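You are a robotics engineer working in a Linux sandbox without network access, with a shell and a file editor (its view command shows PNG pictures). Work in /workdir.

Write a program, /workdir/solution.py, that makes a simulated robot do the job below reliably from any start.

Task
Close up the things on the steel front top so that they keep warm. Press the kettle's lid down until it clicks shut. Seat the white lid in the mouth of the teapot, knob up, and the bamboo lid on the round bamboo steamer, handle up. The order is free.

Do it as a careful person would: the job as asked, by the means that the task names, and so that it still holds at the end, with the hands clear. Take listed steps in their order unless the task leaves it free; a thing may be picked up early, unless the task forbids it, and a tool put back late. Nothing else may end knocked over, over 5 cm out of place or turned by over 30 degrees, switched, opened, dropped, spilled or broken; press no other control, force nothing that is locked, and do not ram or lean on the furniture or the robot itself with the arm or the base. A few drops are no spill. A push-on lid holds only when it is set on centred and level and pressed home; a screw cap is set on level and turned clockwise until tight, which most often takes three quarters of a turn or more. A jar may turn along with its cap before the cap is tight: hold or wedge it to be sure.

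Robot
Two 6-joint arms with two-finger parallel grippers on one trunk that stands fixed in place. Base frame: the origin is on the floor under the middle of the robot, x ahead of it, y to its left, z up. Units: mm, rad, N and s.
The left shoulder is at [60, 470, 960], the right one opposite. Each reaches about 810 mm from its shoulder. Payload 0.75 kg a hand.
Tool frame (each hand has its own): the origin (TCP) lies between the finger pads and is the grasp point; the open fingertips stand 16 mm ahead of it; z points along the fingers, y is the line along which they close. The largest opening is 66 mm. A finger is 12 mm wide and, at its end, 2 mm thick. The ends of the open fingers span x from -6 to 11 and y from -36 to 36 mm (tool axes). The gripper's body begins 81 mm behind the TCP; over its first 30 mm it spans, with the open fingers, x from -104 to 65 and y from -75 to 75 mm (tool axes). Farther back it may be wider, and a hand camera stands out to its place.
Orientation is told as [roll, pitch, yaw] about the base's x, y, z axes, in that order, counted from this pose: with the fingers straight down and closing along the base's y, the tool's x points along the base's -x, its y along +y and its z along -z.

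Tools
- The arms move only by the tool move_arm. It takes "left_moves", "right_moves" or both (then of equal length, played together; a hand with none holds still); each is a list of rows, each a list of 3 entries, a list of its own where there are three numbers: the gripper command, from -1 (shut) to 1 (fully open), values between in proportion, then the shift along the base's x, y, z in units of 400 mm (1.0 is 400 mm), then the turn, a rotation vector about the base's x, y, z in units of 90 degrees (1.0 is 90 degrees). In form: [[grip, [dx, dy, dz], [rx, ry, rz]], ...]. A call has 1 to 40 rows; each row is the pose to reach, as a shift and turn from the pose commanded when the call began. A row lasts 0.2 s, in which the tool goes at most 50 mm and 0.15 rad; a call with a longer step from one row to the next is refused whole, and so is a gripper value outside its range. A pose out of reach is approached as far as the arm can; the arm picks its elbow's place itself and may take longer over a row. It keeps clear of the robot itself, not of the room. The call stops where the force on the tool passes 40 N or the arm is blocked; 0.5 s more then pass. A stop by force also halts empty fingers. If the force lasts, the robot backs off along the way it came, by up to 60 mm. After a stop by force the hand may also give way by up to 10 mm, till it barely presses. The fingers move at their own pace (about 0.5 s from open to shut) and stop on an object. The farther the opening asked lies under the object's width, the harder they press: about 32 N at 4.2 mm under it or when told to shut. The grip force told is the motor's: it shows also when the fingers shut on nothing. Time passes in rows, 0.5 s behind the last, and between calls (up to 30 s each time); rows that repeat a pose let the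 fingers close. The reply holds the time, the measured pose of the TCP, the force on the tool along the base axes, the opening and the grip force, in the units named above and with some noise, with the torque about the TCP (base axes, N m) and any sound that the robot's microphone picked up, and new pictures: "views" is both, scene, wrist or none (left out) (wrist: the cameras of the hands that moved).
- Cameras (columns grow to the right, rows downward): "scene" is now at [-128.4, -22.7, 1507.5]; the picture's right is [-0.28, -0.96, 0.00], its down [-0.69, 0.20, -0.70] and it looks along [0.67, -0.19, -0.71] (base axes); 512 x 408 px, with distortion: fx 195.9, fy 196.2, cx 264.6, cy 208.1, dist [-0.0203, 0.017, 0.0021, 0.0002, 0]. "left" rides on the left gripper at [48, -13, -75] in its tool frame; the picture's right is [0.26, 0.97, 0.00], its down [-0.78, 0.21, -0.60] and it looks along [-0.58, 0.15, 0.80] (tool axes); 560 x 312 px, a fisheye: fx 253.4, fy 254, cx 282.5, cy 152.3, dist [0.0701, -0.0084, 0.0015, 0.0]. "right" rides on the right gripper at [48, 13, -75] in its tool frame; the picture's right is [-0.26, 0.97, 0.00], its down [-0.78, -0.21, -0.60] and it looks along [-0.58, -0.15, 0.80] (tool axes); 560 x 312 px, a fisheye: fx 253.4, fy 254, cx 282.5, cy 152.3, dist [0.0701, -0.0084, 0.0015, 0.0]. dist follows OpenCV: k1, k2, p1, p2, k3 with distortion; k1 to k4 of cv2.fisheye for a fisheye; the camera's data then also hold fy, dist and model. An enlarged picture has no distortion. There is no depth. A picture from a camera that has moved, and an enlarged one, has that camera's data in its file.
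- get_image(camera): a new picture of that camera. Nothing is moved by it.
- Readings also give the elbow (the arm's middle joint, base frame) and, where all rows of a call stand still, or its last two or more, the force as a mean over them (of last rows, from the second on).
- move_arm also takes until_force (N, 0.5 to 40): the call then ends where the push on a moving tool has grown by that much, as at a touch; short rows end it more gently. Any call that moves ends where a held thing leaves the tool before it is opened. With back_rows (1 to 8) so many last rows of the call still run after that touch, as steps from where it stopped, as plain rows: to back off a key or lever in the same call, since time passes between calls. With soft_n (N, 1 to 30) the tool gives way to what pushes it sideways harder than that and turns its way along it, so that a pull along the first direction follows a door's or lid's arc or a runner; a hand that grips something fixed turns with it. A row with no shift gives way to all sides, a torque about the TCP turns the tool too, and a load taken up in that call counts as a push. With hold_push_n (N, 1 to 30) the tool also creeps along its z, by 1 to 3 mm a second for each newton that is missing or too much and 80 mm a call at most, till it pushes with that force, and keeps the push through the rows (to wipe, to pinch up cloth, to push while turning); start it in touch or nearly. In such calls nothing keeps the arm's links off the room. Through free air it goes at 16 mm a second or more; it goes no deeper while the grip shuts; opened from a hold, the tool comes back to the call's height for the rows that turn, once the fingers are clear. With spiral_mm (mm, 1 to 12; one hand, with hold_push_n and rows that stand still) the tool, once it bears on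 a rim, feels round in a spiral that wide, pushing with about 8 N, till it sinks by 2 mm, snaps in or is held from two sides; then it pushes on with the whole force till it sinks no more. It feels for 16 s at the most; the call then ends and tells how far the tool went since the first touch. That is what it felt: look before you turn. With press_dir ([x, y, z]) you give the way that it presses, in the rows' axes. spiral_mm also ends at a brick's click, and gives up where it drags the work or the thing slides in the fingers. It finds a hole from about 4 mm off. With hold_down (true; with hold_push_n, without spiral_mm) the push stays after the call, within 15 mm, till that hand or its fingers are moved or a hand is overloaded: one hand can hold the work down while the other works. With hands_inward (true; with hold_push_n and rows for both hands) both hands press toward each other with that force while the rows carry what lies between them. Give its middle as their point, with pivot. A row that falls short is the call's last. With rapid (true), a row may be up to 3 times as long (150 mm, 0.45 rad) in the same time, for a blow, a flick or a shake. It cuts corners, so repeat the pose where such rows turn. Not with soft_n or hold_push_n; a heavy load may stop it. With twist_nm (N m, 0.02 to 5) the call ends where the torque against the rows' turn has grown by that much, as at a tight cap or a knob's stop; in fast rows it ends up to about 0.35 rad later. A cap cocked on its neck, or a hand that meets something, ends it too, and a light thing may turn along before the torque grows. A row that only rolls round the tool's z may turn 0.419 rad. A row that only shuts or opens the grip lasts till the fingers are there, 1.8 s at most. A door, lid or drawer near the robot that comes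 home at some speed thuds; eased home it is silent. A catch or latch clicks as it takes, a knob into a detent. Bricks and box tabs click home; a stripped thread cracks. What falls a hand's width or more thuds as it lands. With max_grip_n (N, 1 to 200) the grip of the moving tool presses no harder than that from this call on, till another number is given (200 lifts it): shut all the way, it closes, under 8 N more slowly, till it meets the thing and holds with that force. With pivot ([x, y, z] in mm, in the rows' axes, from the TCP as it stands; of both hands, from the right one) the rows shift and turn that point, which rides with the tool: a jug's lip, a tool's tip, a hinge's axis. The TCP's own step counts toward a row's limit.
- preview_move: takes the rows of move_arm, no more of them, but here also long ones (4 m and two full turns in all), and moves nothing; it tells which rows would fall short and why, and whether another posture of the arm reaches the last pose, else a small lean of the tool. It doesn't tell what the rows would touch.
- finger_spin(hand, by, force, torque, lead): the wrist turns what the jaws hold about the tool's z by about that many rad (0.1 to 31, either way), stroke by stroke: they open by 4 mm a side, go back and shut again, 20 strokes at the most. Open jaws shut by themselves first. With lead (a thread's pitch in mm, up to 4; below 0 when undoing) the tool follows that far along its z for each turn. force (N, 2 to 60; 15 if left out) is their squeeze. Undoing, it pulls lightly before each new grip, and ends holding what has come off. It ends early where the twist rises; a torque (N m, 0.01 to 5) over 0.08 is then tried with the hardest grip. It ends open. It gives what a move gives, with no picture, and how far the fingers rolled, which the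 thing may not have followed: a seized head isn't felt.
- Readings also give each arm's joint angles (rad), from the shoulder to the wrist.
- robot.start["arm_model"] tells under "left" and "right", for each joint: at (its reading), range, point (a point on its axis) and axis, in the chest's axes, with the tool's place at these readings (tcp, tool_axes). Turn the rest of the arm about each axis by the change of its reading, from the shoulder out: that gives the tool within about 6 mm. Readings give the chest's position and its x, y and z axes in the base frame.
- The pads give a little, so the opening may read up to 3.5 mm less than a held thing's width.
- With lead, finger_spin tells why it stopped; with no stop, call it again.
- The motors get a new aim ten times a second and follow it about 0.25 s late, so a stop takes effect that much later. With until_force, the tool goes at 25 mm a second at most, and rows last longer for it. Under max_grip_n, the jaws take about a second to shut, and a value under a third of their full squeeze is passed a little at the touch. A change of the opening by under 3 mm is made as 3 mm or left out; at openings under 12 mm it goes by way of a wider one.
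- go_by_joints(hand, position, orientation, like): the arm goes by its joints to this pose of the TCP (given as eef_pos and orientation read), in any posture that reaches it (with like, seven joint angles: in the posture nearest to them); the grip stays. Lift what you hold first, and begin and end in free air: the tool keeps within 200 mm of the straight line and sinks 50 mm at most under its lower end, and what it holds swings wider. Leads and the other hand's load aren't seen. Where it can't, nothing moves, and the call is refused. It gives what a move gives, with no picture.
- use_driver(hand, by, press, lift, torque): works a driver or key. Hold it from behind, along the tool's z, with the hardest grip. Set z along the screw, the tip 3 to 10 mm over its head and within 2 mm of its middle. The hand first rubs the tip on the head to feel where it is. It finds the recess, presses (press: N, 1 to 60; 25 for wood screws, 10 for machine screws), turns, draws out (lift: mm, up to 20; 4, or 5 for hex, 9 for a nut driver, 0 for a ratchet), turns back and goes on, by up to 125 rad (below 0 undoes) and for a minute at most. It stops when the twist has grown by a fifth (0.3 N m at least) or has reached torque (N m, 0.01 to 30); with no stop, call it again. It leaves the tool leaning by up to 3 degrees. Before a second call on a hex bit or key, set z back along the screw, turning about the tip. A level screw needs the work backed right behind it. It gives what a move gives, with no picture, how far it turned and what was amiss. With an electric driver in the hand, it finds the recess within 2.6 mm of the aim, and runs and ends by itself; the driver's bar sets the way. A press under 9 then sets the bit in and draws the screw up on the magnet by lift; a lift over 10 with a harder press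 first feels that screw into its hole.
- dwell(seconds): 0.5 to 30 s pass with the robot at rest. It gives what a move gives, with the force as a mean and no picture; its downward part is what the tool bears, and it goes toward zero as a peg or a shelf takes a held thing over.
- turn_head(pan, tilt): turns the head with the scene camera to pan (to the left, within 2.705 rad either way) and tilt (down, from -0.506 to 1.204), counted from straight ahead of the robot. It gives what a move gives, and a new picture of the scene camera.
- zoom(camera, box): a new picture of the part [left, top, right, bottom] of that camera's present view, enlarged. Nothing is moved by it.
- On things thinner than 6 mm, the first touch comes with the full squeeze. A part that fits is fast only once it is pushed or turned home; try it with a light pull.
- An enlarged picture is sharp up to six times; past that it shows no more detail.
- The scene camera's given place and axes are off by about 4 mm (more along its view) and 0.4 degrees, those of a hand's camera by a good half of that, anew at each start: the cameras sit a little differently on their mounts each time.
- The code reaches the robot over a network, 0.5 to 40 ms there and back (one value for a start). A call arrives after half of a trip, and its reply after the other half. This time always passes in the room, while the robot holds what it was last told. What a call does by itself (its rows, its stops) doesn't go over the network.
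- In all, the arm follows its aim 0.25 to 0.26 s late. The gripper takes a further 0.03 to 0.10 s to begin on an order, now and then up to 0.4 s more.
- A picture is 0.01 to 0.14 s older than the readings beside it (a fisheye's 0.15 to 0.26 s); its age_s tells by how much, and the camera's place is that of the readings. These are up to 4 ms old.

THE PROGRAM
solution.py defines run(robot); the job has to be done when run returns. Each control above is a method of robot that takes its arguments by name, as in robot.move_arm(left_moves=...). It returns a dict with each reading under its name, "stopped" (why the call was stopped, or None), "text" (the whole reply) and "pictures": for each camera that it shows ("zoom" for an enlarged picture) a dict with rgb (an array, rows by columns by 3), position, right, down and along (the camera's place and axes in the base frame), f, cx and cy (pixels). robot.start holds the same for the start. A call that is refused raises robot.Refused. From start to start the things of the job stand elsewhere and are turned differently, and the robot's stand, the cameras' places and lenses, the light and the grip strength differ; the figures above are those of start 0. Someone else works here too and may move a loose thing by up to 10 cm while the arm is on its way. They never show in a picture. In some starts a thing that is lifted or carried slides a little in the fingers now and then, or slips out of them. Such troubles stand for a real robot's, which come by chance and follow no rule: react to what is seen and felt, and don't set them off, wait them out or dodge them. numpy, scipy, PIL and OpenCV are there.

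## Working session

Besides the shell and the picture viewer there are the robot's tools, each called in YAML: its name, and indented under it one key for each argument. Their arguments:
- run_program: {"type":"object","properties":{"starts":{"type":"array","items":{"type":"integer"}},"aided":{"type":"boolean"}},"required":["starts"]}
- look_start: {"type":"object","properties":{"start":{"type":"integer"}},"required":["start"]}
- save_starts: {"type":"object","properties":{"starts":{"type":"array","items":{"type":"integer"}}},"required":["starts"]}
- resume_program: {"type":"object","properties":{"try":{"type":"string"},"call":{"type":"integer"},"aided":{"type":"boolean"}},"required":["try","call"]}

Start 0 reads:
time_s: 0.0
left_eef_pos: [252.1, 659.6, 1175.8]
left_orientation: [-0.018, 0.019, 0.002]
left_contact_force: [-0.5, 0.6, -1.4]
left_wrist_torque: [0.03, -0.03, -0.01]
left_grip_width: 66.0
left_gripper_force: 0.1
left_joint angles: [-0.778, -0.209, 0.0, 1.407, -0.002, 1.97, -0.778]
left_elbow: [56.9, 467.0, 1266.1]
right_eef_pos: [300.2, -469.9, 1158.6]
right_orientation: [0.0, 0.007, 0.003]
right_contact_force: [0.9, -0.1, 0.1]
right_wrist_torque: [-0.02, -0.05, 0.01]
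right_grip_width: 66.0
right_gripper_force: 0.0
right_joint angles: [0.0, -0.335, 0.0, 1.583, 0.0, 1.902, -0.003]
right_elbow: [17.1, -470.0, 1263.0]
chest position: [0.0, -0.1, 960.1]
chest axes: [[1.0, 0.0, 0.0], [0.0, 1.0, 0.0], [0.0, 0.0, 1.0]]
head pan, tilt: [-0.281, 0.794]
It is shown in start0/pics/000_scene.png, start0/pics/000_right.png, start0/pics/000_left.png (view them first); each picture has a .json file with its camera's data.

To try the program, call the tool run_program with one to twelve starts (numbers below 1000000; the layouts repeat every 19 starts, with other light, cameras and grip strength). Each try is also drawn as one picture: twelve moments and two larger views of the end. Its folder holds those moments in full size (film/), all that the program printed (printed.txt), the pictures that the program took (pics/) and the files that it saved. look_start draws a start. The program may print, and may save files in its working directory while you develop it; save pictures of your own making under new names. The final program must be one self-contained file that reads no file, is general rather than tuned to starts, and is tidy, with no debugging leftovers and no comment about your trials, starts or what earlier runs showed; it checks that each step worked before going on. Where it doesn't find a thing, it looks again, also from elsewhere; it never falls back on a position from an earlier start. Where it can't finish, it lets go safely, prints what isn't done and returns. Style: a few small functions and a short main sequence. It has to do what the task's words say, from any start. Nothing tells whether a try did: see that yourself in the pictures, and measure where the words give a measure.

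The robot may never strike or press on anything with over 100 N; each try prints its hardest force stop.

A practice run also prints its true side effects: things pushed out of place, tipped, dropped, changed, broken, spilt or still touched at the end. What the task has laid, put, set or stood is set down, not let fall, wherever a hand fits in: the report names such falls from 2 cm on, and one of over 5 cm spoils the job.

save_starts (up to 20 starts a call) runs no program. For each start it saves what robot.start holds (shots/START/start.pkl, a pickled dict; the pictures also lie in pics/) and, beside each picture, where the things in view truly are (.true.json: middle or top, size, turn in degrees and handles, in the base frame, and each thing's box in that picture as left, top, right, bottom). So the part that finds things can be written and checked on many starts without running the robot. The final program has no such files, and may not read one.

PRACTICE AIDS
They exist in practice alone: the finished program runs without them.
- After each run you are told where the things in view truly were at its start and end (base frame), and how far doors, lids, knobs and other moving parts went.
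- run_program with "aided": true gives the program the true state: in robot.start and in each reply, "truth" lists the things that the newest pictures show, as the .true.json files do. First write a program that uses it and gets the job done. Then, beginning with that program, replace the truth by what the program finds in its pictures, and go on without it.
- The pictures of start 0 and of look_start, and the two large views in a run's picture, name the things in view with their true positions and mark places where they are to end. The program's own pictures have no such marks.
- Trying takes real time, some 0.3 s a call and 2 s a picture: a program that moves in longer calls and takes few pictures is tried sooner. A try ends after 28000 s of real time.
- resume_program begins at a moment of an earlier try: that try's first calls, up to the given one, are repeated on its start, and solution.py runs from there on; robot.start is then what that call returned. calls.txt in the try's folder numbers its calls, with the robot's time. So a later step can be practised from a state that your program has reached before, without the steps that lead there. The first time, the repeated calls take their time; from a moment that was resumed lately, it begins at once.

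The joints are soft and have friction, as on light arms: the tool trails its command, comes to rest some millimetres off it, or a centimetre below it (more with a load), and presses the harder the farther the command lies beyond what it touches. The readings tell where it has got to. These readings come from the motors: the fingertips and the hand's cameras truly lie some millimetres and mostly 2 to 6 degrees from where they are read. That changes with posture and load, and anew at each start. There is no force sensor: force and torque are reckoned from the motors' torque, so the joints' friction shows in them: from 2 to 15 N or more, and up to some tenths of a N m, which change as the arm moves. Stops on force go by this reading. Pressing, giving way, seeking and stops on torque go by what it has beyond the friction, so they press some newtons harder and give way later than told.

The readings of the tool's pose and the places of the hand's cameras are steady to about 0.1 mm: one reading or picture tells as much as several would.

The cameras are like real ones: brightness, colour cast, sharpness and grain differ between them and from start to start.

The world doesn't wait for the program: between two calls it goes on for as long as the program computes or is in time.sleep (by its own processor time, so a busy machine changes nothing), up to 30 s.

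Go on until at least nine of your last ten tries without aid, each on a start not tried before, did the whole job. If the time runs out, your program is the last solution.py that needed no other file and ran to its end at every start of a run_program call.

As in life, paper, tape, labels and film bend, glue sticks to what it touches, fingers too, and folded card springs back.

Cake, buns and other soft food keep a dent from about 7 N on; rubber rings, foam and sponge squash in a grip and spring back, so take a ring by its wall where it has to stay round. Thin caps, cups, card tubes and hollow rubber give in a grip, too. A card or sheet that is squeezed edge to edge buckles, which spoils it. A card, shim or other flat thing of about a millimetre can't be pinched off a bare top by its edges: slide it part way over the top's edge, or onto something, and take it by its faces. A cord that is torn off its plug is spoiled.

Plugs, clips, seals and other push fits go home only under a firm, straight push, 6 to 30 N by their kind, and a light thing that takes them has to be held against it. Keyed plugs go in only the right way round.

```bash
cd /workdir; ls -laR . | head -50; cat start0/pics/*.json; nproc; python3 -V; pip list 2>/dev/null
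```

```text
.:
total 16
drwxr-xr-x  4 agent agent 4096 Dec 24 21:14 .
drwxr-xr-x 22 root  root  4096 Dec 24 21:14 ..
drwxr-xr-x  2 agent agent 4096 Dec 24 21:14 pics
drwxr-xr-x  3 agent agent 4096 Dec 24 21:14 start0

./pics:
total 8
drwxr-xr-x 2 agent agent 4096 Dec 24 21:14 .
drwxr-xr-x 4 agent agent 4096 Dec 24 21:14 ..

./start0:
total 12
drwxr-xr-x 3 agent agent 4096 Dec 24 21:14 .
drwxr-xr-x 4 agent agent 4096 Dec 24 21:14 ..
drwxr-xr-x 2 agent agent 4096 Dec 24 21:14 pics

./start0/pics:
total 772
drwxr-xr-x 2 agent agent   4096 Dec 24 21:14 .
drwxr-xr-x 3 agent agent   4096 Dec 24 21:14 ..
-rw-r--r-- 1 agent agent    269 Jan  1  1970 000_left.json
-rw-r--r-- 1 agent agent 226972 Jan  1  1970 000_left.png
-rw-r--r-- 1 agent agent    272 Jan  1  1970 000_right.json
-rw-r--r-- 1 agent agent 225523 Jan  1  1970 000_right.png
-rw-r--r-- 1 agent agent    275 Jan  1  1970 000_scene.json
-rw-r--r-- 1 agent agent 309131 Jan  1  1970 000_scene.png
{"position": [205.0, 647.9, 1250.9], "right": [-0.2578, 0.9661, -0.0134], "down": [0.7868, 0.218, 0.5775], "along": [0.5609, 0.1383, -0.8163], "f": 253.4, "cx": 282.5, "cy": 152.3, "fy": 254.0, "dist": [0.0701, -0.0084, 0.0015, 0.0], "model": "fisheye", "age_s": 0.226}{"position": [252.7, -457.3, 1234.4], "right": [0.2532, 0.9674, -0.0026], "down": [0.7805, -0.2027, 0.5913], "along": [0.5716, -0.1517, -0.8064], "f": 253.4, "cx": 282.5, "cy": 152.3, "fy": 254.0, "dist": [0.0701, -0.0084, 0.0015, 0.0], "model": "fisheye", "age_s": 0.206}{"position": [-128.4, -22.7, 1507.5], "right": [-0.2773, -0.9608, 0.0], "down": [-0.6851, 0.1977, -0.7011], "along": [0.6736, -0.1944, -0.7131], "f": 195.9, "cx": 264.6, "cy": 208.1, "fy": 196.2, "dist": [-0.0203, 0.017, 0.0021, 0.0002, 0], "model": "radial", "age_s": 0.044}2
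Python 3.13.15
```

View /workdir/start0/pics/000_scene.png

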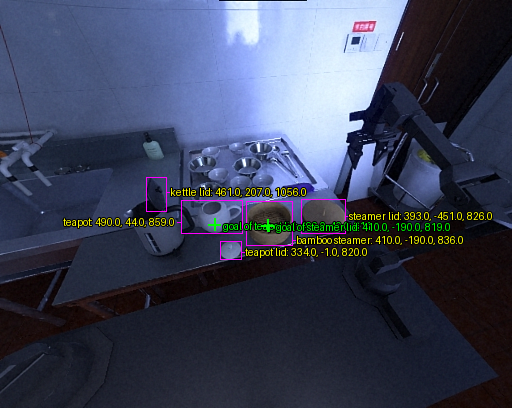

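View /workdir/start0/pics/000_right.png

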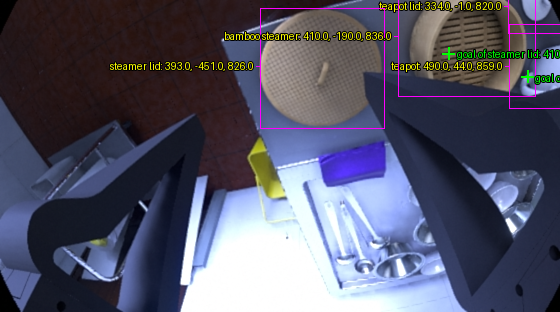

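View /workdir/start0/pics/000_left.png

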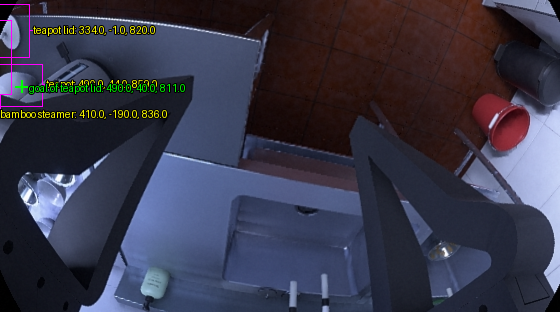

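save_starts:
  starts: [0,1,2,3,4,5,6,7,8,9,10,11,12,13,14,15,16,17,18]

```text
shots/0: start.pkl, pics/000_scene.true.json, pics/000_right.true.json, pics/000_left.true.json
shots/1: start.pkl, pics/000_scene.true.json, pics/000_right.true.json, pics/000_left.true.json
shots/2: start.pkl, pics/000_scene.true.json, pics/000_right.true.json, pics/000_left.true.json
shots/3: start.pkl, pics/000_scene.true.json, pics/000_right.true.json, pics/000_left.true.json
shots/4: start.pkl, pics/000_scene.true.json, pics/000_right.true.json, pics/000_left.true.json
shots/5: start.pkl, pics/000_scene.true.json, pics/000_right.true.json, pics/000_left.true.json
shots/6: start.pkl, pics/000_scene.true.json, pics/000_right.true.json, pics/000_left.true.json
shots/7: start.pkl, pics/000_scene.true.json, pics/000_right.true.json, pics/000_left.true.json
shots/8: start.pkl, pics/000_scene.true.json, pics/000_right.true.json, pics/000_left.true.json
shots/9: start.pkl, pics/000_scene.true.json, pics/000_right.true.json, pics/000_left.true.json
shots/10: start.pkl, pics/000_scene.true.json, pics/000_right.true.json, pics/000_left.true.json
shots/11: start.pkl, pics/000_scene.true.json, pics/000_right.true.json, pics/000_left.true.json
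shots/12: start.pkl, pics/000_scene.true.json, pics/000_right.true.json, pics/000_left.true.json
shots/13: start.pkl, pics/000_scene.true.json, pics/000_right.true.json, pics/000_left.true.json
shots/14: start.pkl, pics/000_scene.true.json, pics/000_right.true.json, pics/000_left.true.json
shots/15: start.pkl, pics/000_scene.true.json, pics/000_right.true.json, pics/000_left.true.json
shots/16: start.pkl, pics/000_scene.true.json, pics/000_right.true.json, pics/000_left.true.json
shots/17: start.pkl, pics/000_scene.true.json, pics/000_right.true.json, pics/000_left.true.json
shots/18: start.pkl, pics/000_scene.true.json, pics/000_right.true.json, pics/000_left.true.json
```

look_start:
  start: 1

```text
time_s: 0.0
left_eef_pos: [233.9, 677.0, 1176.5]
left_orientation: [-0.022, 0.019, 0.0]
left_contact_force: [0.2, 1.3, 0.1]
left_wrist_torque: [-0.03, 0.04, -0.04]
left_grip_width: 66.0
left_gripper_force: 0.0
left_joint angles: [-0.873, -0.206, 0.0, 1.398, -0.002, 1.977, -0.873]
left_elbow: [58.0, 468.0, 1266.1]
right_eef_pos: [300.4, -470.0, 1158.7]
right_orientation: [0.002, 0.005, -0.003]
right_contact_force: [-0.6, 0.3, -0.9]
right_wrist_torque: [0.02, 0.04, 0.03]
right_grip_width: 66.0
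right_gripper_force: 0.1
right_joint angles: [0.0, -0.337, 0.0, 1.583, 0.002, 1.901, 0.003]
right_elbow: [16.9, -469.8, 1263.0]
chest position: [-0.1, -0.3, 959.9]
chest axes: [[1.0, 0.0, 0.0], [0.0, 1.0, 0.0], [0.0, 0.0, 1.0]]
head pan, tilt: [-0.234, 0.796]
pictures: runs/002_start1/pics/000_scene.png, runs/002_start1/pics/000_right.png, runs/002_start1/pics/000_left.png
```

```bash
cd /workdir; ls -R shots/0; for f in shots/0/pics/*.true.json; do echo $f; cat $f; echo; done; python3 -c "
import pickle
s=pickle.load(open('shots/0/start.pkl','rb'))
for k,v in s.items():
    if k=='pictures':
        for c,p in v.items(): print(c,{a:(b if a!='rgb' else (b.shape,b.dtype)) for a,b in p.items()})
    else: print(k,repr(v))
"; python3 -c "
import cv2,scipy,numpy,PIL;print(cv2.__version__,scipy.__version__,numpy.__version__,PIL.__version__)"; python3 -c "import matplotlib"; python3 -c "import sklearn"; python3 -c "import torch"; which gcc g++ cc; free -g
```

```text
shots/0:
pics
start.pkl

shots/0/pics:
000_left.json
000_left.png
000_left.true.json
000_right.json
000_right.png
000_right.true.json
000_scene.json
000_scene.png
000_scene.true.json
shots/0/pics/000_left.true.json
{"time_s": 0.0, "things": [{"name": "kettle lid", "centre": [461.0, 207.0, 1056.0], "handles": [[460.0, 186.0, 1076.0]], "moves": "turns", "axis": [1.0, 0.0, 0.0], "pivot": [460.0, 198.0, 999.0], "now": 81.8, "shut_open": [0.0, 82.0]}, {"name": "teapot lid", "centre": [334.0, -1.0, 820.0], "size": [86.0, 86.0, 40.0], "yaw": -20.0, "tilt": 0, "foot_top_z": [800.0, 840.0], "handles": [[334.0, -1.0, 836.0]], "box": [-8, 4, 29, 57]}, {"name": "teapot", "centre": [490.0, 44.0, 859.0], "size": [253.0, 140.0, 119.0], "yaw": -90.0, "tilt": 0, "foot_top_z": [800.0, 919.0], "handles": [[490.0, -77.0, 868.0]], "box":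 [-13, 64, 42, 106]}, {"name": "steamer lid", "centre": [393.0, -451.0, 826.0], "size": [200.0, 200.0, 51.0], "yaw": 147.0, "tilt": 0, "foot_top_z": [800.0, 851.0], "handles": [[393.0, -451.0, 850.0]]}, {"name": "bamboo steamer", "centre": [410.0, -190.0, 836.0], "size": [200.0, 200.0, 71.0], "yaw": -90.0, "tilt": 0, "foot_top_z": [800.0, 871.0], "box": [-24, 20, 11, 94]}]}
shots/0/pics/000_right.true.json
{"time_s": 0.0, "things": [{"name": "kettle lid", "centre": [461.0, 207.0, 1056.0], "handles": [[460.0, 186.0, 1076.0]], "moves": "turns", "axis": [1.0, 0.0, 0.0], "pivot": [460.0, 198.0, 999.0], "now": 81.8, "shut_open": [0.0, 82.0]}, {"name": "teapot lid", "centre": [334.0, -1.0, 820.0], "size": [86.0, 86.0, 40.0], "yaw": -20.0, "tilt": 0, "foot_top_z": [800.0, 840.0], "handles": [[334.0, -1.0, 836.0]], "box": [508, -39, 563, 33]}, {"name": "teapot", "centre": [490.0, 44.0, 859.0], "size": [253.0, 140.0, 119.0], "yaw": -90.0, "tilt": 0, "foot_top_z": [800.0, 919.0], "handles": [[490.0, -77.0, 868.0]], "box": [509, 24, 591, 108]}, {"name": "steamer lid", "centre": [393.0, -451.0, 826.0], "size": [200.0, 200.0, 51.0], "yaw": 147.0, "tilt": 0, "foot_top_z": [800.0, 851.0], "handles": [[393.0, -451.0, 850.0]], "box": [260, 8, 384, 128]}, {"name": "bamboo steamer", "centre": [410.0, -190.0, 836.0], "size": [200.0, 200.0, 71.0], "yaw": -90.0, "tilt": 0, "foot_top_z": [800.0, 871.0], "box": [398, -29, 535, 96]}]}
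shots/0/pics/000_scene.true.json
{"time_s": 0.0, "things": [{"name": "kettle lid", "centre": [461.0, 207.0, 1056.0], "handles": [[460.0, 186.0, 1076.0]], "moves": "turns", "axis": [1.0, 0.0, 0.0], "pivot": [460.0, 198.0, 999.0], "now": 81.8, "shut_open": [0.0, 82.0], "box": [146, 177, 166, 211]}, {"name": "teapot lid", "centre": [334.0, -1.0, 820.0], "size": [86.0, 86.0, 40.0], "yaw": -20.0, "tilt": 0, "foot_top_z": [800.0, 840.0], "handles": [[334.0, -1.0, 836.0]], "box": [220, 241, 241, 259]}, {"name": "teapot", "centre": [490.0, 44.0, 859.0], "size": [253.0, 140.0, 119.0], "yaw": -90.0, "tilt": 0, "foot_top_z": [800.0, 919.0], "handles": [[490.0, -77.0, 868.0]], "box": [181, 200, 242, 233]}, {"name": "steamer lid", "centre": [393.0, -451.0, 826.0], "size": [200.0, 200.0, 51.0], "yaw": 147.0, "tilt": 0, "foot_top_z": [800.0, 851.0], "handles": [[393.0, -451.0, 850.0]], "box": [301, 199, 345, 233]}, {"name": "bamboo steamer", "centre": [410.0, -190.0, 836.0], "size": [200.0, 200.0, 71.0], "yaw": -90.0, "tilt": 0, "foot_top_z": [800.0, 871.0], "box": [246, 201, 292, 245]}]}
stopped None
text 'time_s: 0.0\nleft_eef_pos: [252.1, 659.6, 1175.8]\nleft_orientation: [-0.018, 0.019, 0.002]\nleft_contact_force: [-0.5, 0.6, -1.4]\nleft_wrist_torque: [0.03, -0.03, -0.01]\nleft_grip_width: 66.0\nleft_gripper_force: 0.1\nleft_joint angles: [-0.778, -0.209, 0.0, 1.407, -0.002, 1.97, -0.778]\nleft_elbow: [56.9, 467.0, 1266.1]\nright_eef_pos: [300.2, -469.9, 1158.6]\nright_orientation: [0.0, 0.007, 0.003]\nright_contact_force: [0.9, -0.1, 0.1]\nright_wrist_torque: [-0.02, -0.05, 0.01]\nright_grip_width: 66.0\nright_gripper_force: 0.0\nright_joint angles: [0.0, -0.335, 0.0, 1.583, 0.0, 1.902, -0.003]\nright_elbow: [17.1, -470.0, 1263.0]\nchest position: [0.0, -0.1, 960.1]\nchest axes: [[1.0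, 0.0, 0.0], [0.0, 1.0, 0.0], [0.0, 0.0, 1.0]]\nhead pan, tilt: [-0.281, 0.794]'
time_s 0.0
left_eef_pos [252.1, 659.6, 1175.8]
left_orientation [-0.018, 0.019, 0.002]
left_contact_force [-0.5, 0.6, -1.4]
left_wrist_torque [0.03, -0.03, -0.01]
left_grip_width 66.0
left_gripper_force 0.1
left_joint angles [-0.778, -0.209, 0.0, 1.407, -0.002, 1.97, -0.778]
left_elbow [56.9, 467.0, 1266.1]
right_eef_pos [300.2, -469.9, 1158.6]
right_orientation [0.0, 0.007, 0.003]
right_contact_force [0.9, -0.1, 0.1]
right_wrist_torque [-0.02, -0.05, 0.01]
right_grip_width 66.0
right_gripper_force 0.0
right_joint angles [0.0, -0.335, 0.0, 1.583, 0.0, 1.902, -0.003]
right_elbow [17.1, -470.0, 1263.0]
chest position [0.0, -0.1, 960.1]
chest axes [[1.0, 0.0, 0.0], [0.0, 1.0, 0.0], [0.0, 0.0, 1.0]]
head pan, tilt [-0.281, 0.794]
scene {'position': array([-128.4,  -22.7, 1507.5]), 'right': array([-0.2773, -0.9608,  0.    ]), 'down': array([-0.6851,  0.1977, -0.7011]), 'along': array([ 0.6736, -0.1944, -0.7131]), 'f': 195.9, 'cx': 264.6, 'cy': 208.1, 'fy': 196.2, 'dist': array([-0.0203,  0.017 ,  0.0021,  0.0002,  0.    ]), 'model': 'radial', 'age_s': 0.044, 'rgb': ((408, 512, 3), dtype('uint8'))}
right {'position': array([ 252.7, -457.3, 1234.4]), 'right': array([ 0.2532,  0.9674, -0.0026]), 'down': array([ 0.7805, -0.2027,  0.5913]), 'along': array([ 0.5716, -0.1517, -0.8064]), 'f': 253.4, 'cx': 282.5, 'cy': 152.3, 'fy': 254.0, 'dist': array([ 0.0701, -0.0084,  0.0015,  0.    ]), 'model': 'fisheye', 'age_s': 0.206, 'rgb': ((312, 560, 3), dtype('uint8'))}
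left {'position': array([ 205. ,  647.9, 1250.9]), 'right': array([-0.2578,  0.9661, -0.0134]), 'down': array([0.7868, 0.218 , 0.5775]), 'along': array([ 0.5609,  0.1383, -0.8163]), 'f': 253.4, 'cx': 282.5, 'cy': 152.3, 'fy': 254.0, 'dist': array([ 0.0701, -0.0084,  0.0015,  0.    ]), 'model': 'fisheye', 'age_s': 0.226, 'rgb': ((312, 560, 3), dtype('uint8'))}
arm_model {'left': {'at': [-0.77807, -0.20944, 0.0, 1.40656, -0.00105, 1.971, -0.77772], 'range': [[-3.05433, 3.05433], [-1.81514, 1.22173], [0.0, 0.0], [0.03491, 3.10669], [-3.05433, 3.05433], [-1.8326, 2.19911], [-3.05433, 3.05433]], 'point': [[60.0, 470.0, -48.1], [60.0, 470.0, 0.0], [60.0, 470.0, 0.0], [57.0, 467.1, 305.8], [189.7, 597.8, 378.8], [256.0, 663.1, 415.3], [253.9, 661.2, 310.6]], 'axis': [[0.0, 0.0, -1.0], [-0.7019, 0.7123, 0.0], [0.0, 0.0, 0.0], [-0.7019, 0.7123, 0.0], [-0.6631, -0.6535, -0.3651], [-0.7022, 0.712, 0.001], [0.0196, 0.018, 0.9996]], 'slides': [False, False, False, False, False, False, False], 'tcp': [252.1, 659.5, 215.7], 'tool_axes': [[-0.9998, -0.0014, 0.0188], [-0.0017, 0.9998, -0.0179], [-0.0188, -0.018, -0.9997]]}, 'right': {'at': [-0.00017, -0.33598, 0.0, 1.58284, 0.00035, 1.90189, -0.00349], 'range': [[-3.05433, 3.05433], [-1.81514, 1.22173], [0.0, 0.0], [0.03491, 3.10669], [-3.05433, 3.05433], [-1.8326, 2.19911], [-3.05433, 3.05433]], 'point': [[60.0, -470.0, -48.0], [60.0, -470.0, 0.0], [60.0, -470.0, 0.0], [17.3, -470.0, 302.9], [206.9, -470.0, 366.5], [301.7, -470.0, 398.3], [301.0, -470.0, 293.6]], 'axis': [[0.0, 0.0, 1.0], [0.0001, 1.0, 0.0], [0.0, 0.0, 0.0], [0.0001, 1.0, 0.0], [0.948, -0.0001, 0.3182], [0.0, 1.0, 0.0004], [-0.0073, 0.0004, -1.0]], 'slides': [False, False, False, False, False, False, False], 'tcp': [300.4, -469.9, 198.6], 'tool_axes': [[-1.0, -0.0028, 0.0065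], [-0.0028, 1.0, 0.0004], [-0.0065, 0.0004, -1.0]]}}
4.12.0 1.16.1 2.3.5 12.3.0
               total        used        free      shared  buff/cache   available
Mem:               3           0           3           0           0           3
Swap:              0           0           0Traceback (most recent call last):
  File "<string>", line 1, in <module>
    import matplotlib
ModuleNotFoundError: No module named 'matplotlib'
Traceback (most recent call last):
  File "<string>", line 1, in <module>
    import sklearn
ModuleNotFoundError: No module named 'sklearn'
Traceback (most recent call last):
  File "<string>", line 1, in <module>
    import torch
ModuleNotFoundError: No module named 'torch'
which: no gcc in (/usr/local/sbin:/usr/local/bin:/usr/sbin:/usr/bin:/sbin:/bin)
which: no g++ in (/usr/local/sbin:/usr/local/bin:/usr/sbin:/usr/bin:/sbin:/bin)
which: no cc in (/usr/local/sbin:/usr/local/bin:/usr/sbin:/usr/bin:/sbin:/bin)
```

View /workdir/runs/002_start1/pics/000_scene.png

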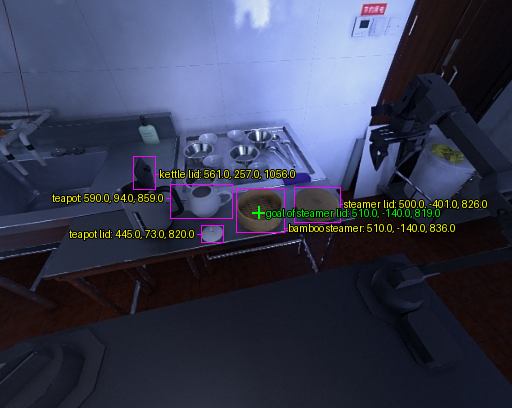

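```bash
cd /workdir; cat > tab.py <<'E'
import json,pickle,cv2,numpy as np
ims=[]
for s in range(19):
    t=json.load(open(f'shots/{s}/pics/000_scene.true.json'))['things']
    st=pickle.load(open(f'shots/{s}/start.pkl','rb'))
    print(s,st['head pan, tilt'],st['pictures']['scene']['position'],st['pictures']['scene']['f'],st['left_eef_pos'],st['right_eef_pos'],st['chest position'])
    for x in t:
        print('    ',{k:v for k,v in x.items() if k not in('box','moves','tilt')})
    ims.append(st['pictures']['scene']['rgb'][100:330,80:420,::-1])
ims.append(ims[0]*0)
cv2.imwrite('all.png',np.vstack([np.hstack(ims[i*4:i*4+4]) for i in range(5)]))
E
python3 tab.py
```

```text
0 [-0.281, 0.794] [-128.4  -22.7 1507.5] 195.9 [252.1, 659.6, 1175.8] [300.2, -469.9, 1158.6] [0.0, -0.1, 960.1]
     {'name': 'kettle lid', 'centre': [461.0, 207.0, 1056.0], 'handles': [[460.0, 186.0, 1076.0]], 'axis': [1.0, 0.0, 0.0], 'pivot': [460.0, 198.0, 999.0], 'now': 81.8, 'shut_open': [0.0, 82.0]}
     {'name': 'teapot lid', 'centre': [334.0, -1.0, 820.0], 'size': [86.0, 86.0, 40.0], 'yaw': -20.0, 'foot_top_z': [800.0, 840.0], 'handles': [[334.0, -1.0, 836.0]]}
     {'name': 'teapot', 'centre': [490.0, 44.0, 859.0], 'size': [253.0, 140.0, 119.0], 'yaw': -90.0, 'foot_top_z': [800.0, 919.0], 'handles': [[490.0, -77.0, 868.0]]}
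     {'name': 'steamer lid', 'centre': [393.0, -451.0, 826.0], 'size': [200.0, 200.0, 51.0], 'yaw': 147.0, 'foot_top_z': [800.0, 851.0], 'handles': [[393.0, -451.0, 850.0]]}
     {'name': 'bamboo steamer', 'centre': [410.0, -190.0, 836.0], 'size': [200.0, 200.0, 71.0], 'yaw': -90.0, 'foot_top_z': [800.0, 871.0]}
1 [-0.234, 0.796] [-127.5  -18.9 1507.4] 212.3 [233.9, 677.0, 1176.5] [300.4, -470.0, 1158.7] [-0.1, -0.3, 959.9]
     {'name': 'kettle lid', 'centre': [561.0, 257.0, 1056.0], 'handles': [[560.0, 236.0, 1076.0]], 'axis': [1.0, 0.0, 0.0], 'pivot': [560.0, 248.0, 999.0], 'now': 81.8, 'shut_open': [0.0, 82.0]}
     {'name': 'teapot lid', 'centre': [445.0, 73.0, 820.0], 'size': [86.0, 86.0, 40.0], 'yaw': -53.0, 'foot_top_z': [800.0, 840.0], 'handles': [[445.0, 73.0, 836.0]]}
     {'name': 'teapot', 'centre': [590.0, 94.0, 859.0], 'size': [253.0, 140.0, 119.0], 'yaw': -90.0, 'foot_top_z': [800.0, 919.0], 'handles': [[590.0, -27.0, 868.0]]}
     {'name': 'steamer lid', 'centre': [500.0, -401.0, 826.0], 'size': [200.0, 200.0, 51.0], 'yaw': -141.0, 'foot_top_z': [800.0, 851.0], 'handles': [[500.0, -401.0, 850.0]]}
     {'name': 'bamboo steamer', 'centre': [510.0, -140.0, 836.0], 'size': [200.0, 200.0, 71.0], 'yaw': -90.0, 'foot_top_z': [800.0, 871.0]}
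2 [-0.129, 0.782] [-125.3  -10.6 1508.5] 253.3 [225.8, 683.6, 1173.2] [300.9, -470.0, 1158.4] [0.1, -0.1, 960.0]
     {'name': 'kettle lid', 'centre': [511.0, 257.0, 1056.0], 'handles': [[510.0, 236.0, 1076.0]], 'axis': [1.0, 0.0, 0.0], 'pivot': [510.0, 248.0, 999.0], 'now': 81.8, 'shut_open': [0.0, 82.0]}
     {'name': 'teapot lid', 'centre': [420.0, 150.0, 820.0], 'size': [86.0, 86.0, 40.0], 'yaw': -90.0, 'foot_top_z': [800.0, 840.0], 'handles': [[420.0, 150.0, 836.0]]}
     {'name': 'teapot', 'centre': [540.0, 94.0, 859.0], 'size': [253.0, 140.0, 119.0], 'yaw': -90.0, 'foot_top_z': [800.0, 919.0], 'handles': [[540.0, -27.0, 868.0]]}
     {'name': 'steamer lid', 'centre': [427.0, -399.0, 826.0], 'size': [200.0, 200.0, 51.0], 'yaw': 85.0, 'foot_top_z': [800.0, 851.0], 'handles': [[427.0, -399.0, 850.0]]}
     {'name': 'bamboo steamer', 'centre': [460.0, -140.0, 836.0], 'size': [200.0, 200.0, 71.0], 'yaw': -90.0, 'foot_top_z': [800.0, 871.0]}
3 [-0.087, 0.67] [-120.3   -7.6 1517.9] 270.4 [237.0, 674.2, 1177.1] [300.9, -470.3, 1158.4] [-0.1, -0.0, 959.8]
     {'name': 'kettle lid', 'centre': [561.0, 257.0, 1056.0], 'handles': [[560.0, 236.0, 1076.0]], 'axis': [1.0, 0.0, 0.0], 'pivot': [560.0, 248.0, 999.0], 'now': 81.8, 'shut_open': [0.0, 82.0]}
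     {'name': 'teapot lid', 'centre': [437.0, 65.0, 820.0], 'size': [86.0, 86.0, 40.0], 'yaw': -113.0, 'foot_top_z': [800.0, 840.0], 'handles': [[437.0, 65.0, 836.0]]}
     {'name': 'teapot', 'centre': [590.0, 94.0, 859.0], 'size': [253.0, 140.0, 119.0], 'yaw': -90.0, 'foot_top_z': [800.0, 919.0], 'handles': [[590.0, -27.0, 868.0]]}
     {'name': 'steamer lid', 'centre': [541.0, -428.0, 826.0], 'size': [200.0, 200.0, 51.0], 'yaw': 166.0, 'foot_top_z': [800.0, 851.0], 'handles': [[541.0, -428.0, 850.0]]}
     {'name': 'bamboo steamer', 'centre': [509.0, -163.0, 836.0], 'size': [200.0, 200.0, 71.0], 'yaw': 0.0, 'foot_top_z': [800.0, 871.0]}
4 [-0.134, 0.819] [-127.1  -10.8 1505.5] 245.3 [237.5, 673.1, 1173.7] [268.5, -110.6, 1182.1] [0.1, -0.2, 960.1]
     {'name': 'kettle lid', 'centre': [511.0, 257.0, 1056.0], 'handles': [[510.0, 236.0, 1076.0]], 'axis': [1.0, 0.0, 0.0], 'pivot': [510.0, 248.0, 999.0], 'now': 81.8, 'shut_open': [0.0, 82.0]}
     {'name': 'teapot lid', 'centre': [404.0, 66.0, 820.0], 'size': [86.0, 86.0, 40.0], 'yaw': 76.0, 'foot_top_z': [800.0, 840.0], 'handles': [[404.0, 66.0, 836.0]]}
     {'name': 'teapot', 'centre': [540.0, 93.0, 859.0], 'size': [253.0, 140.0, 119.0], 'yaw': -90.0, 'foot_top_z': [800.0, 919.0], 'handles': [[540.0, -27.0, 868.0]]}
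     {'name': 'steamer lid', 'centre': [422.0, -459.0, 826.0], 'size': [200.0, 200.0, 51.0], 'yaw': -179.0, 'foot_top_z': [800.0, 851.0], 'handles': [[422.0, -459.0, 850.0]]}
     {'name': 'bamboo steamer', 'centre': [529.0, -188.0, 836.0], 'size': [200.0, 200.0, 71.0], 'yaw': -9.0, 'foot_top_z': [800.0, 871.0]}
5 [-0.187, 0.679] [-121.7  -16.  1517.2] 231.1 [251.0, 661.2, 1174.5] [300.6, -470.3, 1158.7] [-0.2, 0.1, 960.0]
     {'name': 'kettle lid', 'centre': [511.0, 207.0, 1056.0], 'handles': [[510.0, 186.0, 1076.0]], 'axis': [1.0, 0.0, 0.0], 'pivot': [510.0, 198.0, 999.0], 'now': 81.8, 'shut_open': [0.0, 82.0]}
     {'name': 'teapot lid', 'centre': [389.0, -9.0, 820.0], 'size': [86.0, 86.0, 40.0], 'yaw': 99.0, 'foot_top_z': [800.0, 840.0], 'handles': [[389.0, -9.0, 836.0]]}
     {'name': 'teapot', 'centre': [540.0, 44.0, 859.0], 'size': [253.0, 140.0, 119.0], 'yaw': -90.0, 'foot_top_z': [800.0, 919.0], 'handles': [[540.0, -77.0, 868.0]]}
     {'name': 'steamer lid', 'centre': [459.0, -414.0, 826.0], 'size': [200.0, 200.0, 51.0], 'yaw': 6.0, 'foot_top_z': [800.0, 851.0], 'handles': [[459.0, -414.0, 850.0]]}
     {'name': 'bamboo steamer', 'centre': [460.0, -190.0, 836.0], 'size': [200.0, 200.0, 71.0], 'yaw': -90.0, 'foot_top_z': [800.0, 871.0]}
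6 [-0.009, 0.869] [-1.2910e+02 -7.0000e-01  1.5014e+03] 242.3 [214.5, 691.2, 1175.0] [300.8, -469.8, 1158.4] [0.1, 0.0, 959.7]
     {'name': 'kettle lid', 'centre': [561.0, 307.0, 1056.0], 'handles': [[560.0, 286.0, 1076.0]], 'axis': [1.0, 0.0, 0.0], 'pivot': [560.0, 298.0, 999.0], 'now': 81.8, 'shut_open': [0.0, 82.0]}
     {'name': 'teapot lid', 'centre': [452.0, 95.0, 820.0], 'size': [86.0, 86.0, 40.0], 'yaw': -177.0, 'foot_top_z': [800.0, 840.0], 'handles': [[452.0, 95.0, 836.0]]}
     {'name': 'teapot', 'centre': [590.0, 144.0, 859.0], 'size': [253.0, 140.0, 119.0], 'yaw': -90.0, 'foot_top_z': [800.0, 919.0], 'handles': [[590.0, 23.0, 868.0]]}
     {'name': 'steamer lid', 'centre': [495.0, -344.0, 826.0], 'size': [200.0, 200.0, 51.0], 'yaw': 19.0, 'foot_top_z': [800.0, 851.0], 'handles': [[495.0, -344.0, 850.0]]}
     {'name': 'bamboo steamer', 'centre': [510.0, -90.0, 836.0], 'size': [200.0, 200.0, 71.0], 'yaw': -90.0, 'foot_top_z': [800.0, 871.0]}
7 [-0.173, 0.843] [-128.8  -13.6 1503.5] 255.1 [234.4, 675.5, 1177.4] [300.6, -470.2, 1158.2] [0.2, 0.0, 960.1]
     {'name': 'kettle lid', 'centre': [511.0, 257.0, 1056.0], 'handles': [[510.0, 236.0, 1076.0]], 'axis': [1.0, 0.0, 0.0], 'pivot': [510.0, 248.0, 999.0], 'now': 81.8, 'shut_open': [0.0, 82.0]}
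     {'name': 'teapot lid', 'centre': [412.0, 66.0, 820.0], 'size': [86.0, 86.0, 40.0], 'yaw': 179.0, 'foot_top_z': [800.0, 840.0], 'handles': [[412.0, 66.0, 836.0]]}
     {'name': 'teapot', 'centre': [540.0, 94.0, 859.0], 'size': [253.0, 140.0, 119.0], 'yaw': -90.0, 'foot_top_z': [800.0, 919.0], 'handles': [[540.0, -27.0, 868.0]]}
     {'name': 'steamer lid', 'centre': [475.0, -449.0, 826.0], 'size': [200.0, 200.0, 51.0], 'yaw': -159.0, 'foot_top_z': [800.0, 851.0], 'handles': [[475.0, -449.0, 850.0]]}
     {'name': 'bamboo steamer', 'centre': [460.0, -140.0, 836.0], 'size': [200.0, 200.0, 71.0], 'yaw': -90.0, 'foot_top_z': [800.0, 871.0]}
8 [-0.11, 0.923] [-132.5   -8.2 1497.3] 264.3 [309.9, 281.3, 1183.7] [300.6, -470.0, 1158.0] [-0.0, 0.0, 959.9]
     {'name': 'kettle lid', 'centre': [461.0, 307.0, 1056.0], 'handles': [[460.0, 286.0, 1076.0]], 'axis': [1.0, 0.0, 0.0], 'pivot': [460.0, 298.0, 999.0], 'now': 81.8, 'shut_open': [0.0, 82.0]}
     {'name': 'teapot lid', 'centre': [331.0, 98.0, 820.0], 'size': [86.0, 86.0, 40.0], 'yaw': 79.0, 'foot_top_z': [800.0, 840.0], 'handles': [[331.0, 98.0, 836.0]]}
     {'name': 'teapot', 'centre': [490.0, 144.0, 859.0], 'size': [253.0, 140.0, 119.0], 'yaw': -90.0, 'foot_top_z': [800.0, 919.0], 'handles': [[490.0, 23.0, 868.0]]}
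     {'name': 'steamer lid', 'centre': [416.0, -394.0, 826.0], 'size': [200.0, 200.0, 51.0], 'yaw': 52.0, 'foot_top_z': [800.0, 851.0], 'handles': [[416.0, -394.0, 850.0]]}
     {'name': 'bamboo steamer', 'centre': [410.0, -90.0, 836.0], 'size': [200.0, 200.0, 71.0], 'yaw': -90.0, 'foot_top_z': [800.0, 871.0]}
     {'name': 'kettle', 'centre': [460.0, 329.0, 898.0], 'size': [219.0, 156.0, 196.0], 'yaw': -90.0, 'foot_top_z': [800.0, 996.0], 'handles': [[460.0, 235.0, 913.0]]}
     {'name': 'kettle switch', 'centre': [363.0, 305.0, 822.0], 'handles': [[359.0, 302.0, 826.0]], 'axis': [0.5, -0.87, 0.0], 'pivot': [397.0, 324.0, 822.0], 'now': 0.0, 'shut_open': [0.0, 14.0]}
9 [0.072, 0.846] [-128.     5.6 1503.3] 241.3 [276.7, 221.8, 1183.0] [300.5, -469.8, 1158.2] [0.0, 0.0, 960.1]
     {'name': 'kettle lid', 'centre': [461.0, 307.0, 1056.0], 'handles': [[460.0, 286.0, 1076.0]], 'axis': [1.0, 0.0, 0.0], 'pivot': [460.0, 298.0, 999.0], 'now': 81.8, 'shut_open': [0.0, 82.0]}
     {'name': 'teapot lid', 'centre': [337.0, 148.0, 820.0], 'size': [86.0, 86.0, 40.0], 'yaw': 121.0, 'foot_top_z': [800.0, 840.0], 'handles': [[337.0, 148.0, 836.0]]}
     {'name': 'teapot', 'centre': [490.0, 144.0, 859.0], 'size': [253.0, 140.0, 119.0], 'yaw': -90.0, 'foot_top_z': [800.0, 919.0], 'handles': [[490.0, 23.0, 868.0]]}
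     {'name': 'steamer lid', 'centre': [437.0, -321.0, 826.0], 'size': [200.0, 200.0, 51.0], 'yaw': 83.0, 'foot_top_z': [800.0, 851.0], 'handles': [[437.0, -321.0, 850.0]]}
     {'name': 'bamboo steamer', 'centre': [410.0, -90.0, 836.0], 'size': [200.0, 200.0, 71.0], 'yaw': -90.0, 'foot_top_z': [800.0, 871.0]}
     {'name': 'kettle switch', 'centre': [363.0, 305.0, 822.0], 'handles': [[359.0, 302.0, 826.0]], 'axis': [0.5, -0.87, 0.0], 'pivot': [397.0, 324.0, 822.0], 'now': 0.0, 'shut_open': [0.0, 14.0]}
     {'name': 'kettle', 'centre': [460.0, 329.0, 898.0], 'size': [219.0, 156.0, 196.0], 'yaw': -90.0, 'foot_top_z': [800.0, 996.0], 'handles': [[460.0, 235.0, 913.0]]}
10 [-0.183, 0.71] [-122.9  -15.6 1514.5] 249.0 [248.5, 663.3, 1177.4] [300.7, -470.5, 1158.2] [-0.0, 0.1, 960.0]
     {'name': 'kettle lid', 'centre': [561.0, 207.0, 1056.0], 'handles': [[560.0, 186.0, 1076.0]], 'axis': [1.0, 0.0, 0.0], 'pivot': [560.0, 198.0, 999.0], 'now': 81.8, 'shut_open': [0.0, 82.0]}
     {'name': 'teapot lid', 'centre': [470.0, 100.0, 820.0], 'size': [86.0, 86.0, 40.0], 'yaw': -90.0, 'foot_top_z': [800.0, 840.0], 'handles': [[470.0, 100.0, 836.0]]}
     {'name': 'teapot', 'centre': [590.0, 44.0, 859.0], 'size': [253.0, 140.0, 119.0], 'yaw': -90.0, 'foot_top_z': [800.0, 919.0], 'handles': [[590.0, -77.0, 868.0]]}
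     {'name': 'steamer lid', 'centre': [494.0, -458.0, 826.0], 'size': [200.0, 200.0, 51.0], 'yaw': -113.0, 'foot_top_z': [800.0, 851.0], 'handles': [[494.0, -458.0, 850.0]]}
     {'name': 'bamboo steamer', 'centre': [510.0, -190.0, 836.0], 'size': [200.0, 200.0, 71.0], 'yaw': -90.0, 'foot_top_z': [800.0, 871.0]}
11 [-0.124, 0.855] [-128.9   -9.7 1502.5] 197.7 [300.2, 188.7, 1182.8] [300.5, -470.0, 1158.6] [0.0, -0.1, 960.2]
     {'name': 'kettle lid', 'centre': [511.0, 257.0, 1056.0], 'handles': [[510.0, 236.0, 1076.0]], 'axis': [1.0, 0.0, 0.0], 'pivot': [510.0, 248.0, 999.0], 'now': 81.8, 'shut_open': [0.0, 82.0]}
     {'name': 'teapot lid', 'centre': [395.0, 70.0, 820.0], 'size': [86.0, 86.0, 40.0], 'yaw': -92.0, 'foot_top_z': [800.0, 840.0], 'handles': [[395.0, 70.0, 836.0]]}
     {'name': 'teapot', 'centre': [540.0, 94.0, 859.0], 'size': [253.0, 140.0, 119.0], 'yaw': -90.0, 'foot_top_z': [800.0, 919.0], 'handles': [[540.0, -27.0, 868.0]]}
     {'name': 'steamer lid', 'centre': [423.0, -398.0, 826.0], 'size': [200.0, 200.0, 51.0], 'yaw': 96.0, 'foot_top_z': [800.0, 851.0], 'handles': [[423.0, -398.0, 850.0]]}
     {'name': 'bamboo steamer', 'centre': [460.0, -140.0, 836.0], 'size': [200.0, 200.0, 71.0], 'yaw': -90.0, 'foot_top_z': [800.0, 871.0]}
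     {'name': 'kettle switch', 'centre': [413.0, 255.0, 822.0], 'handles': [[409.0, 252.0, 826.0]], 'axis': [0.5, -0.87, 0.0], 'pivot': [447.0, 274.0, 822.0], 'now': 0.0, 'shut_open': [0.0, 14.0]}
     {'name': 'kettle', 'centre': [510.0, 279.0, 898.0], 'size': [219.0, 156.0, 196.0], 'yaw': -90.0, 'foot_top_z': [800.0, 996.0], 'handles': [[510.0, 185.0, 913.0]]}
12 [-0.044, 0.897] [-130.6   -3.4 1499.3] 243.4 [230.1, 680.0, 1175.2] [300.5, -470.7, 1158.4] [0.2, 0.0, 960.2]
     {'name': 'kettle lid', 'centre': [511.0, 257.0, 1056.0], 'handles': [[510.0, 236.0, 1076.0]], 'axis': [1.0, 0.0, 0.0], 'pivot': [510.0, 248.0, 999.0], 'now': 81.8, 'shut_open': [0.0, 82.0]}
     {'name': 'teapot lid', 'centre': [420.0, 150.0, 820.0], 'size': [86.0, 86.0, 40.0], 'yaw': -90.0, 'foot_top_z': [800.0, 840.0], 'handles': [[420.0, 150.0, 836.0]]}
     {'name': 'teapot', 'centre': [540.0, 94.0, 859.0], 'size': [253.0, 140.0, 119.0], 'yaw': -90.0, 'foot_top_z': [800.0, 919.0], 'handles': [[540.0, -27.0, 868.0]]}
     {'name': 'steamer lid', 'centre': [500.0, -415.0, 826.0], 'size': [200.0, 200.0, 51.0], 'yaw': 94.0, 'foot_top_z': [800.0, 851.0], 'handles': [[500.0, -415.0, 850.0]]}
     {'name': 'bamboo steamer', 'centre': [444.0, -179.0, 836.0], 'size': [200.0, 200.0, 71.0], 'yaw': 79.0, 'foot_top_z': [800.0, 871.0]}
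13 [-0.03, 0.89] [-130.2   -2.3 1499.9] 237.1 [207.5, 696.2, 1175.3] [300.7, -469.6, 1158.3] [0.2, 0.1, 960.0]
     {'name': 'kettle lid', 'centre': [511.0, 307.0, 1056.0], 'handles': [[510.0, 286.0, 1076.0]], 'axis': [1.0, 0.0, 0.0], 'pivot': [510.0, 298.0, 999.0], 'now': 81.8, 'shut_open': [0.0, 82.0]}
     {'name': 'teapot lid', 'centre': [420.0, 200.0, 820.0], 'size': [86.0, 86.0, 40.0], 'yaw': -90.0, 'foot_top_z': [800.0, 840.0], 'handles': [[420.0, 200.0, 836.0]]}
     {'name': 'teapot', 'centre': [540.0, 144.0, 859.0], 'size': [253.0, 140.0, 119.0], 'yaw': -90.0, 'foot_top_z': [800.0, 919.0], 'handles': [[540.0, 23.0, 868.0]]}
     {'name': 'steamer lid', 'centre': [452.0, -380.0, 826.0], 'size': [200.0, 200.0, 51.0], 'yaw': 22.0, 'foot_top_z': [800.0, 851.0], 'handles': [[452.0, -380.0, 850.0]]}
     {'name': 'bamboo steamer', 'centre': [427.0, -112.0, 836.0], 'size': [200.0, 200.0, 71.0], 'yaw': -174.0, 'foot_top_z': [800.0, 871.0]}
14 [-0.094, 0.812] [-126.4   -7.5 1506. ] 268.3 [278.2, 220.3, 1183.4] [300.3, -469.9, 1158.4] [0.1, 0.0, 959.7]
     {'name': 'kettle lid', 'centre': [461.0, 307.0, 1056.0], 'handles': [[460.0, 286.0, 1076.0]], 'axis': [1.0, 0.0, 0.0], 'pivot': [460.0, 298.0, 999.0], 'now': 81.8, 'shut_open': [0.0, 82.0]}
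     {'name': 'teapot lid', 'centre': [355.0, 156.0, 820.0], 'size': [86.0, 86.0, 40.0], 'yaw': 177.0, 'foot_top_z': [800.0, 840.0], 'handles': [[355.0, 156.0, 836.0]]}
     {'name': 'teapot', 'centre': [490.0, 144.0, 859.0], 'size': [253.0, 140.0, 119.0], 'yaw': -90.0, 'foot_top_z': [800.0, 919.0], 'handles': [[490.0, 23.0, 868.0]]}
     {'name': 'steamer lid', 'centre': [445.0, -369.0, 826.0], 'size': [200.0, 200.0, 51.0], 'yaw': 170.0, 'foot_top_z': [800.0, 851.0], 'handles': [[445.0, -369.0, 850.0]]}
     {'name': 'bamboo steamer', 'centre': [396.0, -136.0, 836.0], 'size': [200.0, 200.0, 71.0], 'yaw': -87.0, 'foot_top_z': [800.0, 871.0]}
     {'name': 'kettle switch', 'centre': [363.0, 305.0, 822.0], 'handles': [[359.0, 302.0, 826.0]], 'axis': [0.5, -0.87, 0.0], 'pivot': [397.0, 324.0, 822.0], 'now': 0.0, 'shut_open': [0.0, 14.0]}
     {'name': 'kettle', 'centre': [460.0, 329.0, 898.0], 'size': [219.0, 156.0, 196.0], 'yaw': -90.0, 'foot_top_z': [800.0, 996.0], 'handles': [[460.0, 235.0, 913.0]]}
15 [-0.017, 0.716] [-1.218e+02 -1.500e+00  1.514e+03] 223.9 [204.0, 698.3, 1176.4] [300.8, -470.0, 1158.4] [0.2, -0.1, 960.1]
     {'name': 'kettle lid', 'centre': [461.0, 307.0, 1056.0], 'handles': [[460.0, 286.0, 1076.0]], 'axis': [1.0, 0.0, 0.0], 'pivot': [460.0, 298.0, 999.0], 'now': 81.8, 'shut_open': [0.0, 82.0]}
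     {'name': 'teapot lid', 'centre': [351.0, 110.0, 820.0], 'size': [86.0, 86.0, 40.0], 'yaw': 176.0, 'foot_top_z': [800.0, 840.0], 'handles': [[351.0, 110.0, 836.0]]}
     {'name': 'teapot', 'centre': [490.0, 144.0, 859.0], 'size': [253.0, 140.0, 119.0], 'yaw': -90.0, 'foot_top_z': [800.0, 919.0], 'handles': [[490.0, 23.0, 868.0]]}
     {'name': 'steamer lid', 'centre': [439.0, -340.0, 826.0], 'size': [200.0, 200.0, 51.0], 'yaw': -88.0, 'foot_top_z': [800.0, 851.0], 'handles': [[439.0, -340.0, 850.0]]}
     {'name': 'bamboo steamer', 'centre': [410.0, -90.0, 836.0], 'size': [200.0, 200.0, 71.0], 'yaw': -90.0, 'foot_top_z': [800.0, 871.0]}
16 [-0.164, 0.639] [-120.   -14.4 1520.7] 196.4 [306.1, 180.2, 1182.8] [300.7, -470.5, 1157.9] [-0.0, 0.1, 959.9]
     {'name': 'kettle lid', 'centre': [511.0, 257.0, 1056.0], 'handles': [[510.0, 236.0, 1076.0]], 'axis': [1.0, 0.0, 0.0], 'pivot': [510.0, 248.0, 999.0], 'now': 81.8, 'shut_open': [0.0, 82.0]}
     {'name': 'teapot lid', 'centre': [400.0, 98.0, 820.0], 'size': [86.0, 86.0, 40.0], 'yaw': -175.0, 'foot_top_z': [800.0, 840.0], 'handles': [[400.0, 98.0, 836.0]]}
     {'name': 'teapot', 'centre': [540.0, 94.0, 859.0], 'size': [253.0, 140.0, 119.0], 'yaw': -90.0, 'foot_top_z': [800.0, 919.0], 'handles': [[540.0, -27.0, 868.0]]}
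     {'name': 'steamer lid', 'centre': [497.0, -445.0, 826.0], 'size': [200.0, 200.0, 51.0], 'yaw': 2.0, 'foot_top_z': [800.0, 851.0], 'handles': [[497.0, -445.0, 850.0]]}
     {'name': 'bamboo steamer', 'centre': [460.0, -140.0, 836.0], 'size': [200.0, 200.0, 71.0], 'yaw': -90.0, 'foot_top_z': [800.0, 871.0]}
     {'name': 'kettle switch', 'centre': [413.0, 255.0, 822.0], 'handles': [[409.0, 252.0, 826.0]], 'axis': [0.5, -0.87, 0.0], 'pivot': [447.0, 274.0, 822.0], 'now': 0.0, 'shut_open': [0.0, 14.0]}
     {'name': 'kettle', 'centre': [510.0, 279.0, 898.0], 'size': [219.0, 156.0, 196.0], 'yaw': -90.0, 'foot_top_z': [800.0, 996.0], 'handles': [[510.0, 185.0, 913.0]]}
17 [-0.103, 0.752] [-123.7   -8.6 1511. ] 253.4 [302.0, 186.5, 1182.9] [300.8, -469.9, 1158.5] [-0.0, 0.0, 960.0]
     {'name': 'kettle lid', 'centre': [511.0, 257.0, 1056.0], 'handles': [[510.0, 236.0, 1076.0]], 'axis': [1.0, 0.0, 0.0], 'pivot': [510.0, 248.0, 999.0], 'now': 81.8, 'shut_open': [0.0, 82.0]}
     {'name': 'teapot lid', 'centre': [420.0, 150.0, 820.0], 'size': [86.0, 86.0, 40.0], 'yaw': -90.0, 'foot_top_z': [800.0, 840.0], 'handles': [[420.0, 150.0, 836.0]]}
     {'name': 'teapot', 'centre': [540.0, 94.0, 859.0], 'size': [253.0, 140.0, 119.0], 'yaw': -90.0, 'foot_top_z': [800.0, 919.0], 'handles': [[540.0, -27.0, 868.0]]}
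     {'name': 'steamer lid', 'centre': [437.0, -385.0, 826.0], 'size': [200.0, 200.0, 51.0], 'yaw': -14.0, 'foot_top_z': [800.0, 851.0], 'handles': [[437.0, -385.0, 850.0]]}
     {'name': 'bamboo steamer', 'centre': [460.0, -140.0, 836.0], 'size': [200.0, 200.0, 71.0], 'yaw': -90.0, 'foot_top_z': [800.0, 871.0]}
     {'name': 'kettle switch', 'centre': [413.0, 255.0, 822.0], 'handles': [[409.0, 252.0, 826.0]], 'axis': [0.5, -0.87, 0.0], 'pivot': [447.0, 274.0, 822.0], 'now': 0.0, 'shut_open': [0.0, 14.0]}
     {'name': 'kettle', 'centre': [510.0, 279.0, 898.0], 'size': [219.0, 156.0, 196.0], 'yaw': -90.0, 'foot_top_z': [800.0, 996.0], 'handles': [[510.0, 185.0, 913.0]]}
18 [-0.131, 0.7] [-121.9  -11.2 1515.4] 233.0 [203.4, 698.7, 1176.1] [300.7, -469.7, 1158.7] [-0.2, -0.0, 960.0]
     {'name': 'kettle lid', 'centre': [461.0, 307.0, 1056.0], 'handles': [[460.0, 286.0, 1076.0]], 'axis': [1.0, 0.0, 0.0], 'pivot': [460.0, 298.0, 999.0], 'now': 81.8, 'shut_open': [0.0, 82.0]}
     {'name': 'teapot lid', 'centre': [349.0, 132.0, 820.0], 'size': [86.0, 86.0, 40.0], 'yaw': -110.0, 'foot_top_z': [800.0, 840.0], 'handles': [[349.0, 132.0, 836.0]]}
     {'name': 'teapot', 'centre': [490.0, 144.0, 859.0], 'size': [253.0, 140.0, 119.0], 'yaw': -90.0, 'foot_top_z': [800.0, 919.0], 'handles': [[490.0, 23.0, 868.0]]}
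     {'name': 'steamer lid', 'centre': [452.0, -348.0, 826.0], 'size': [200.0, 200.0, 51.0], 'yaw': 92.0, 'foot_top_z': [800.0, 851.0], 'handles': [[452.0, -348.0, 850.0]]}
     {'name': 'bamboo steamer', 'centre': [410.0, -90.0, 836.0], 'size': [200.0, 200.0, 71.0], 'yaw': -90.0, 'foot_top_z': [800.0, 871.0]}
```

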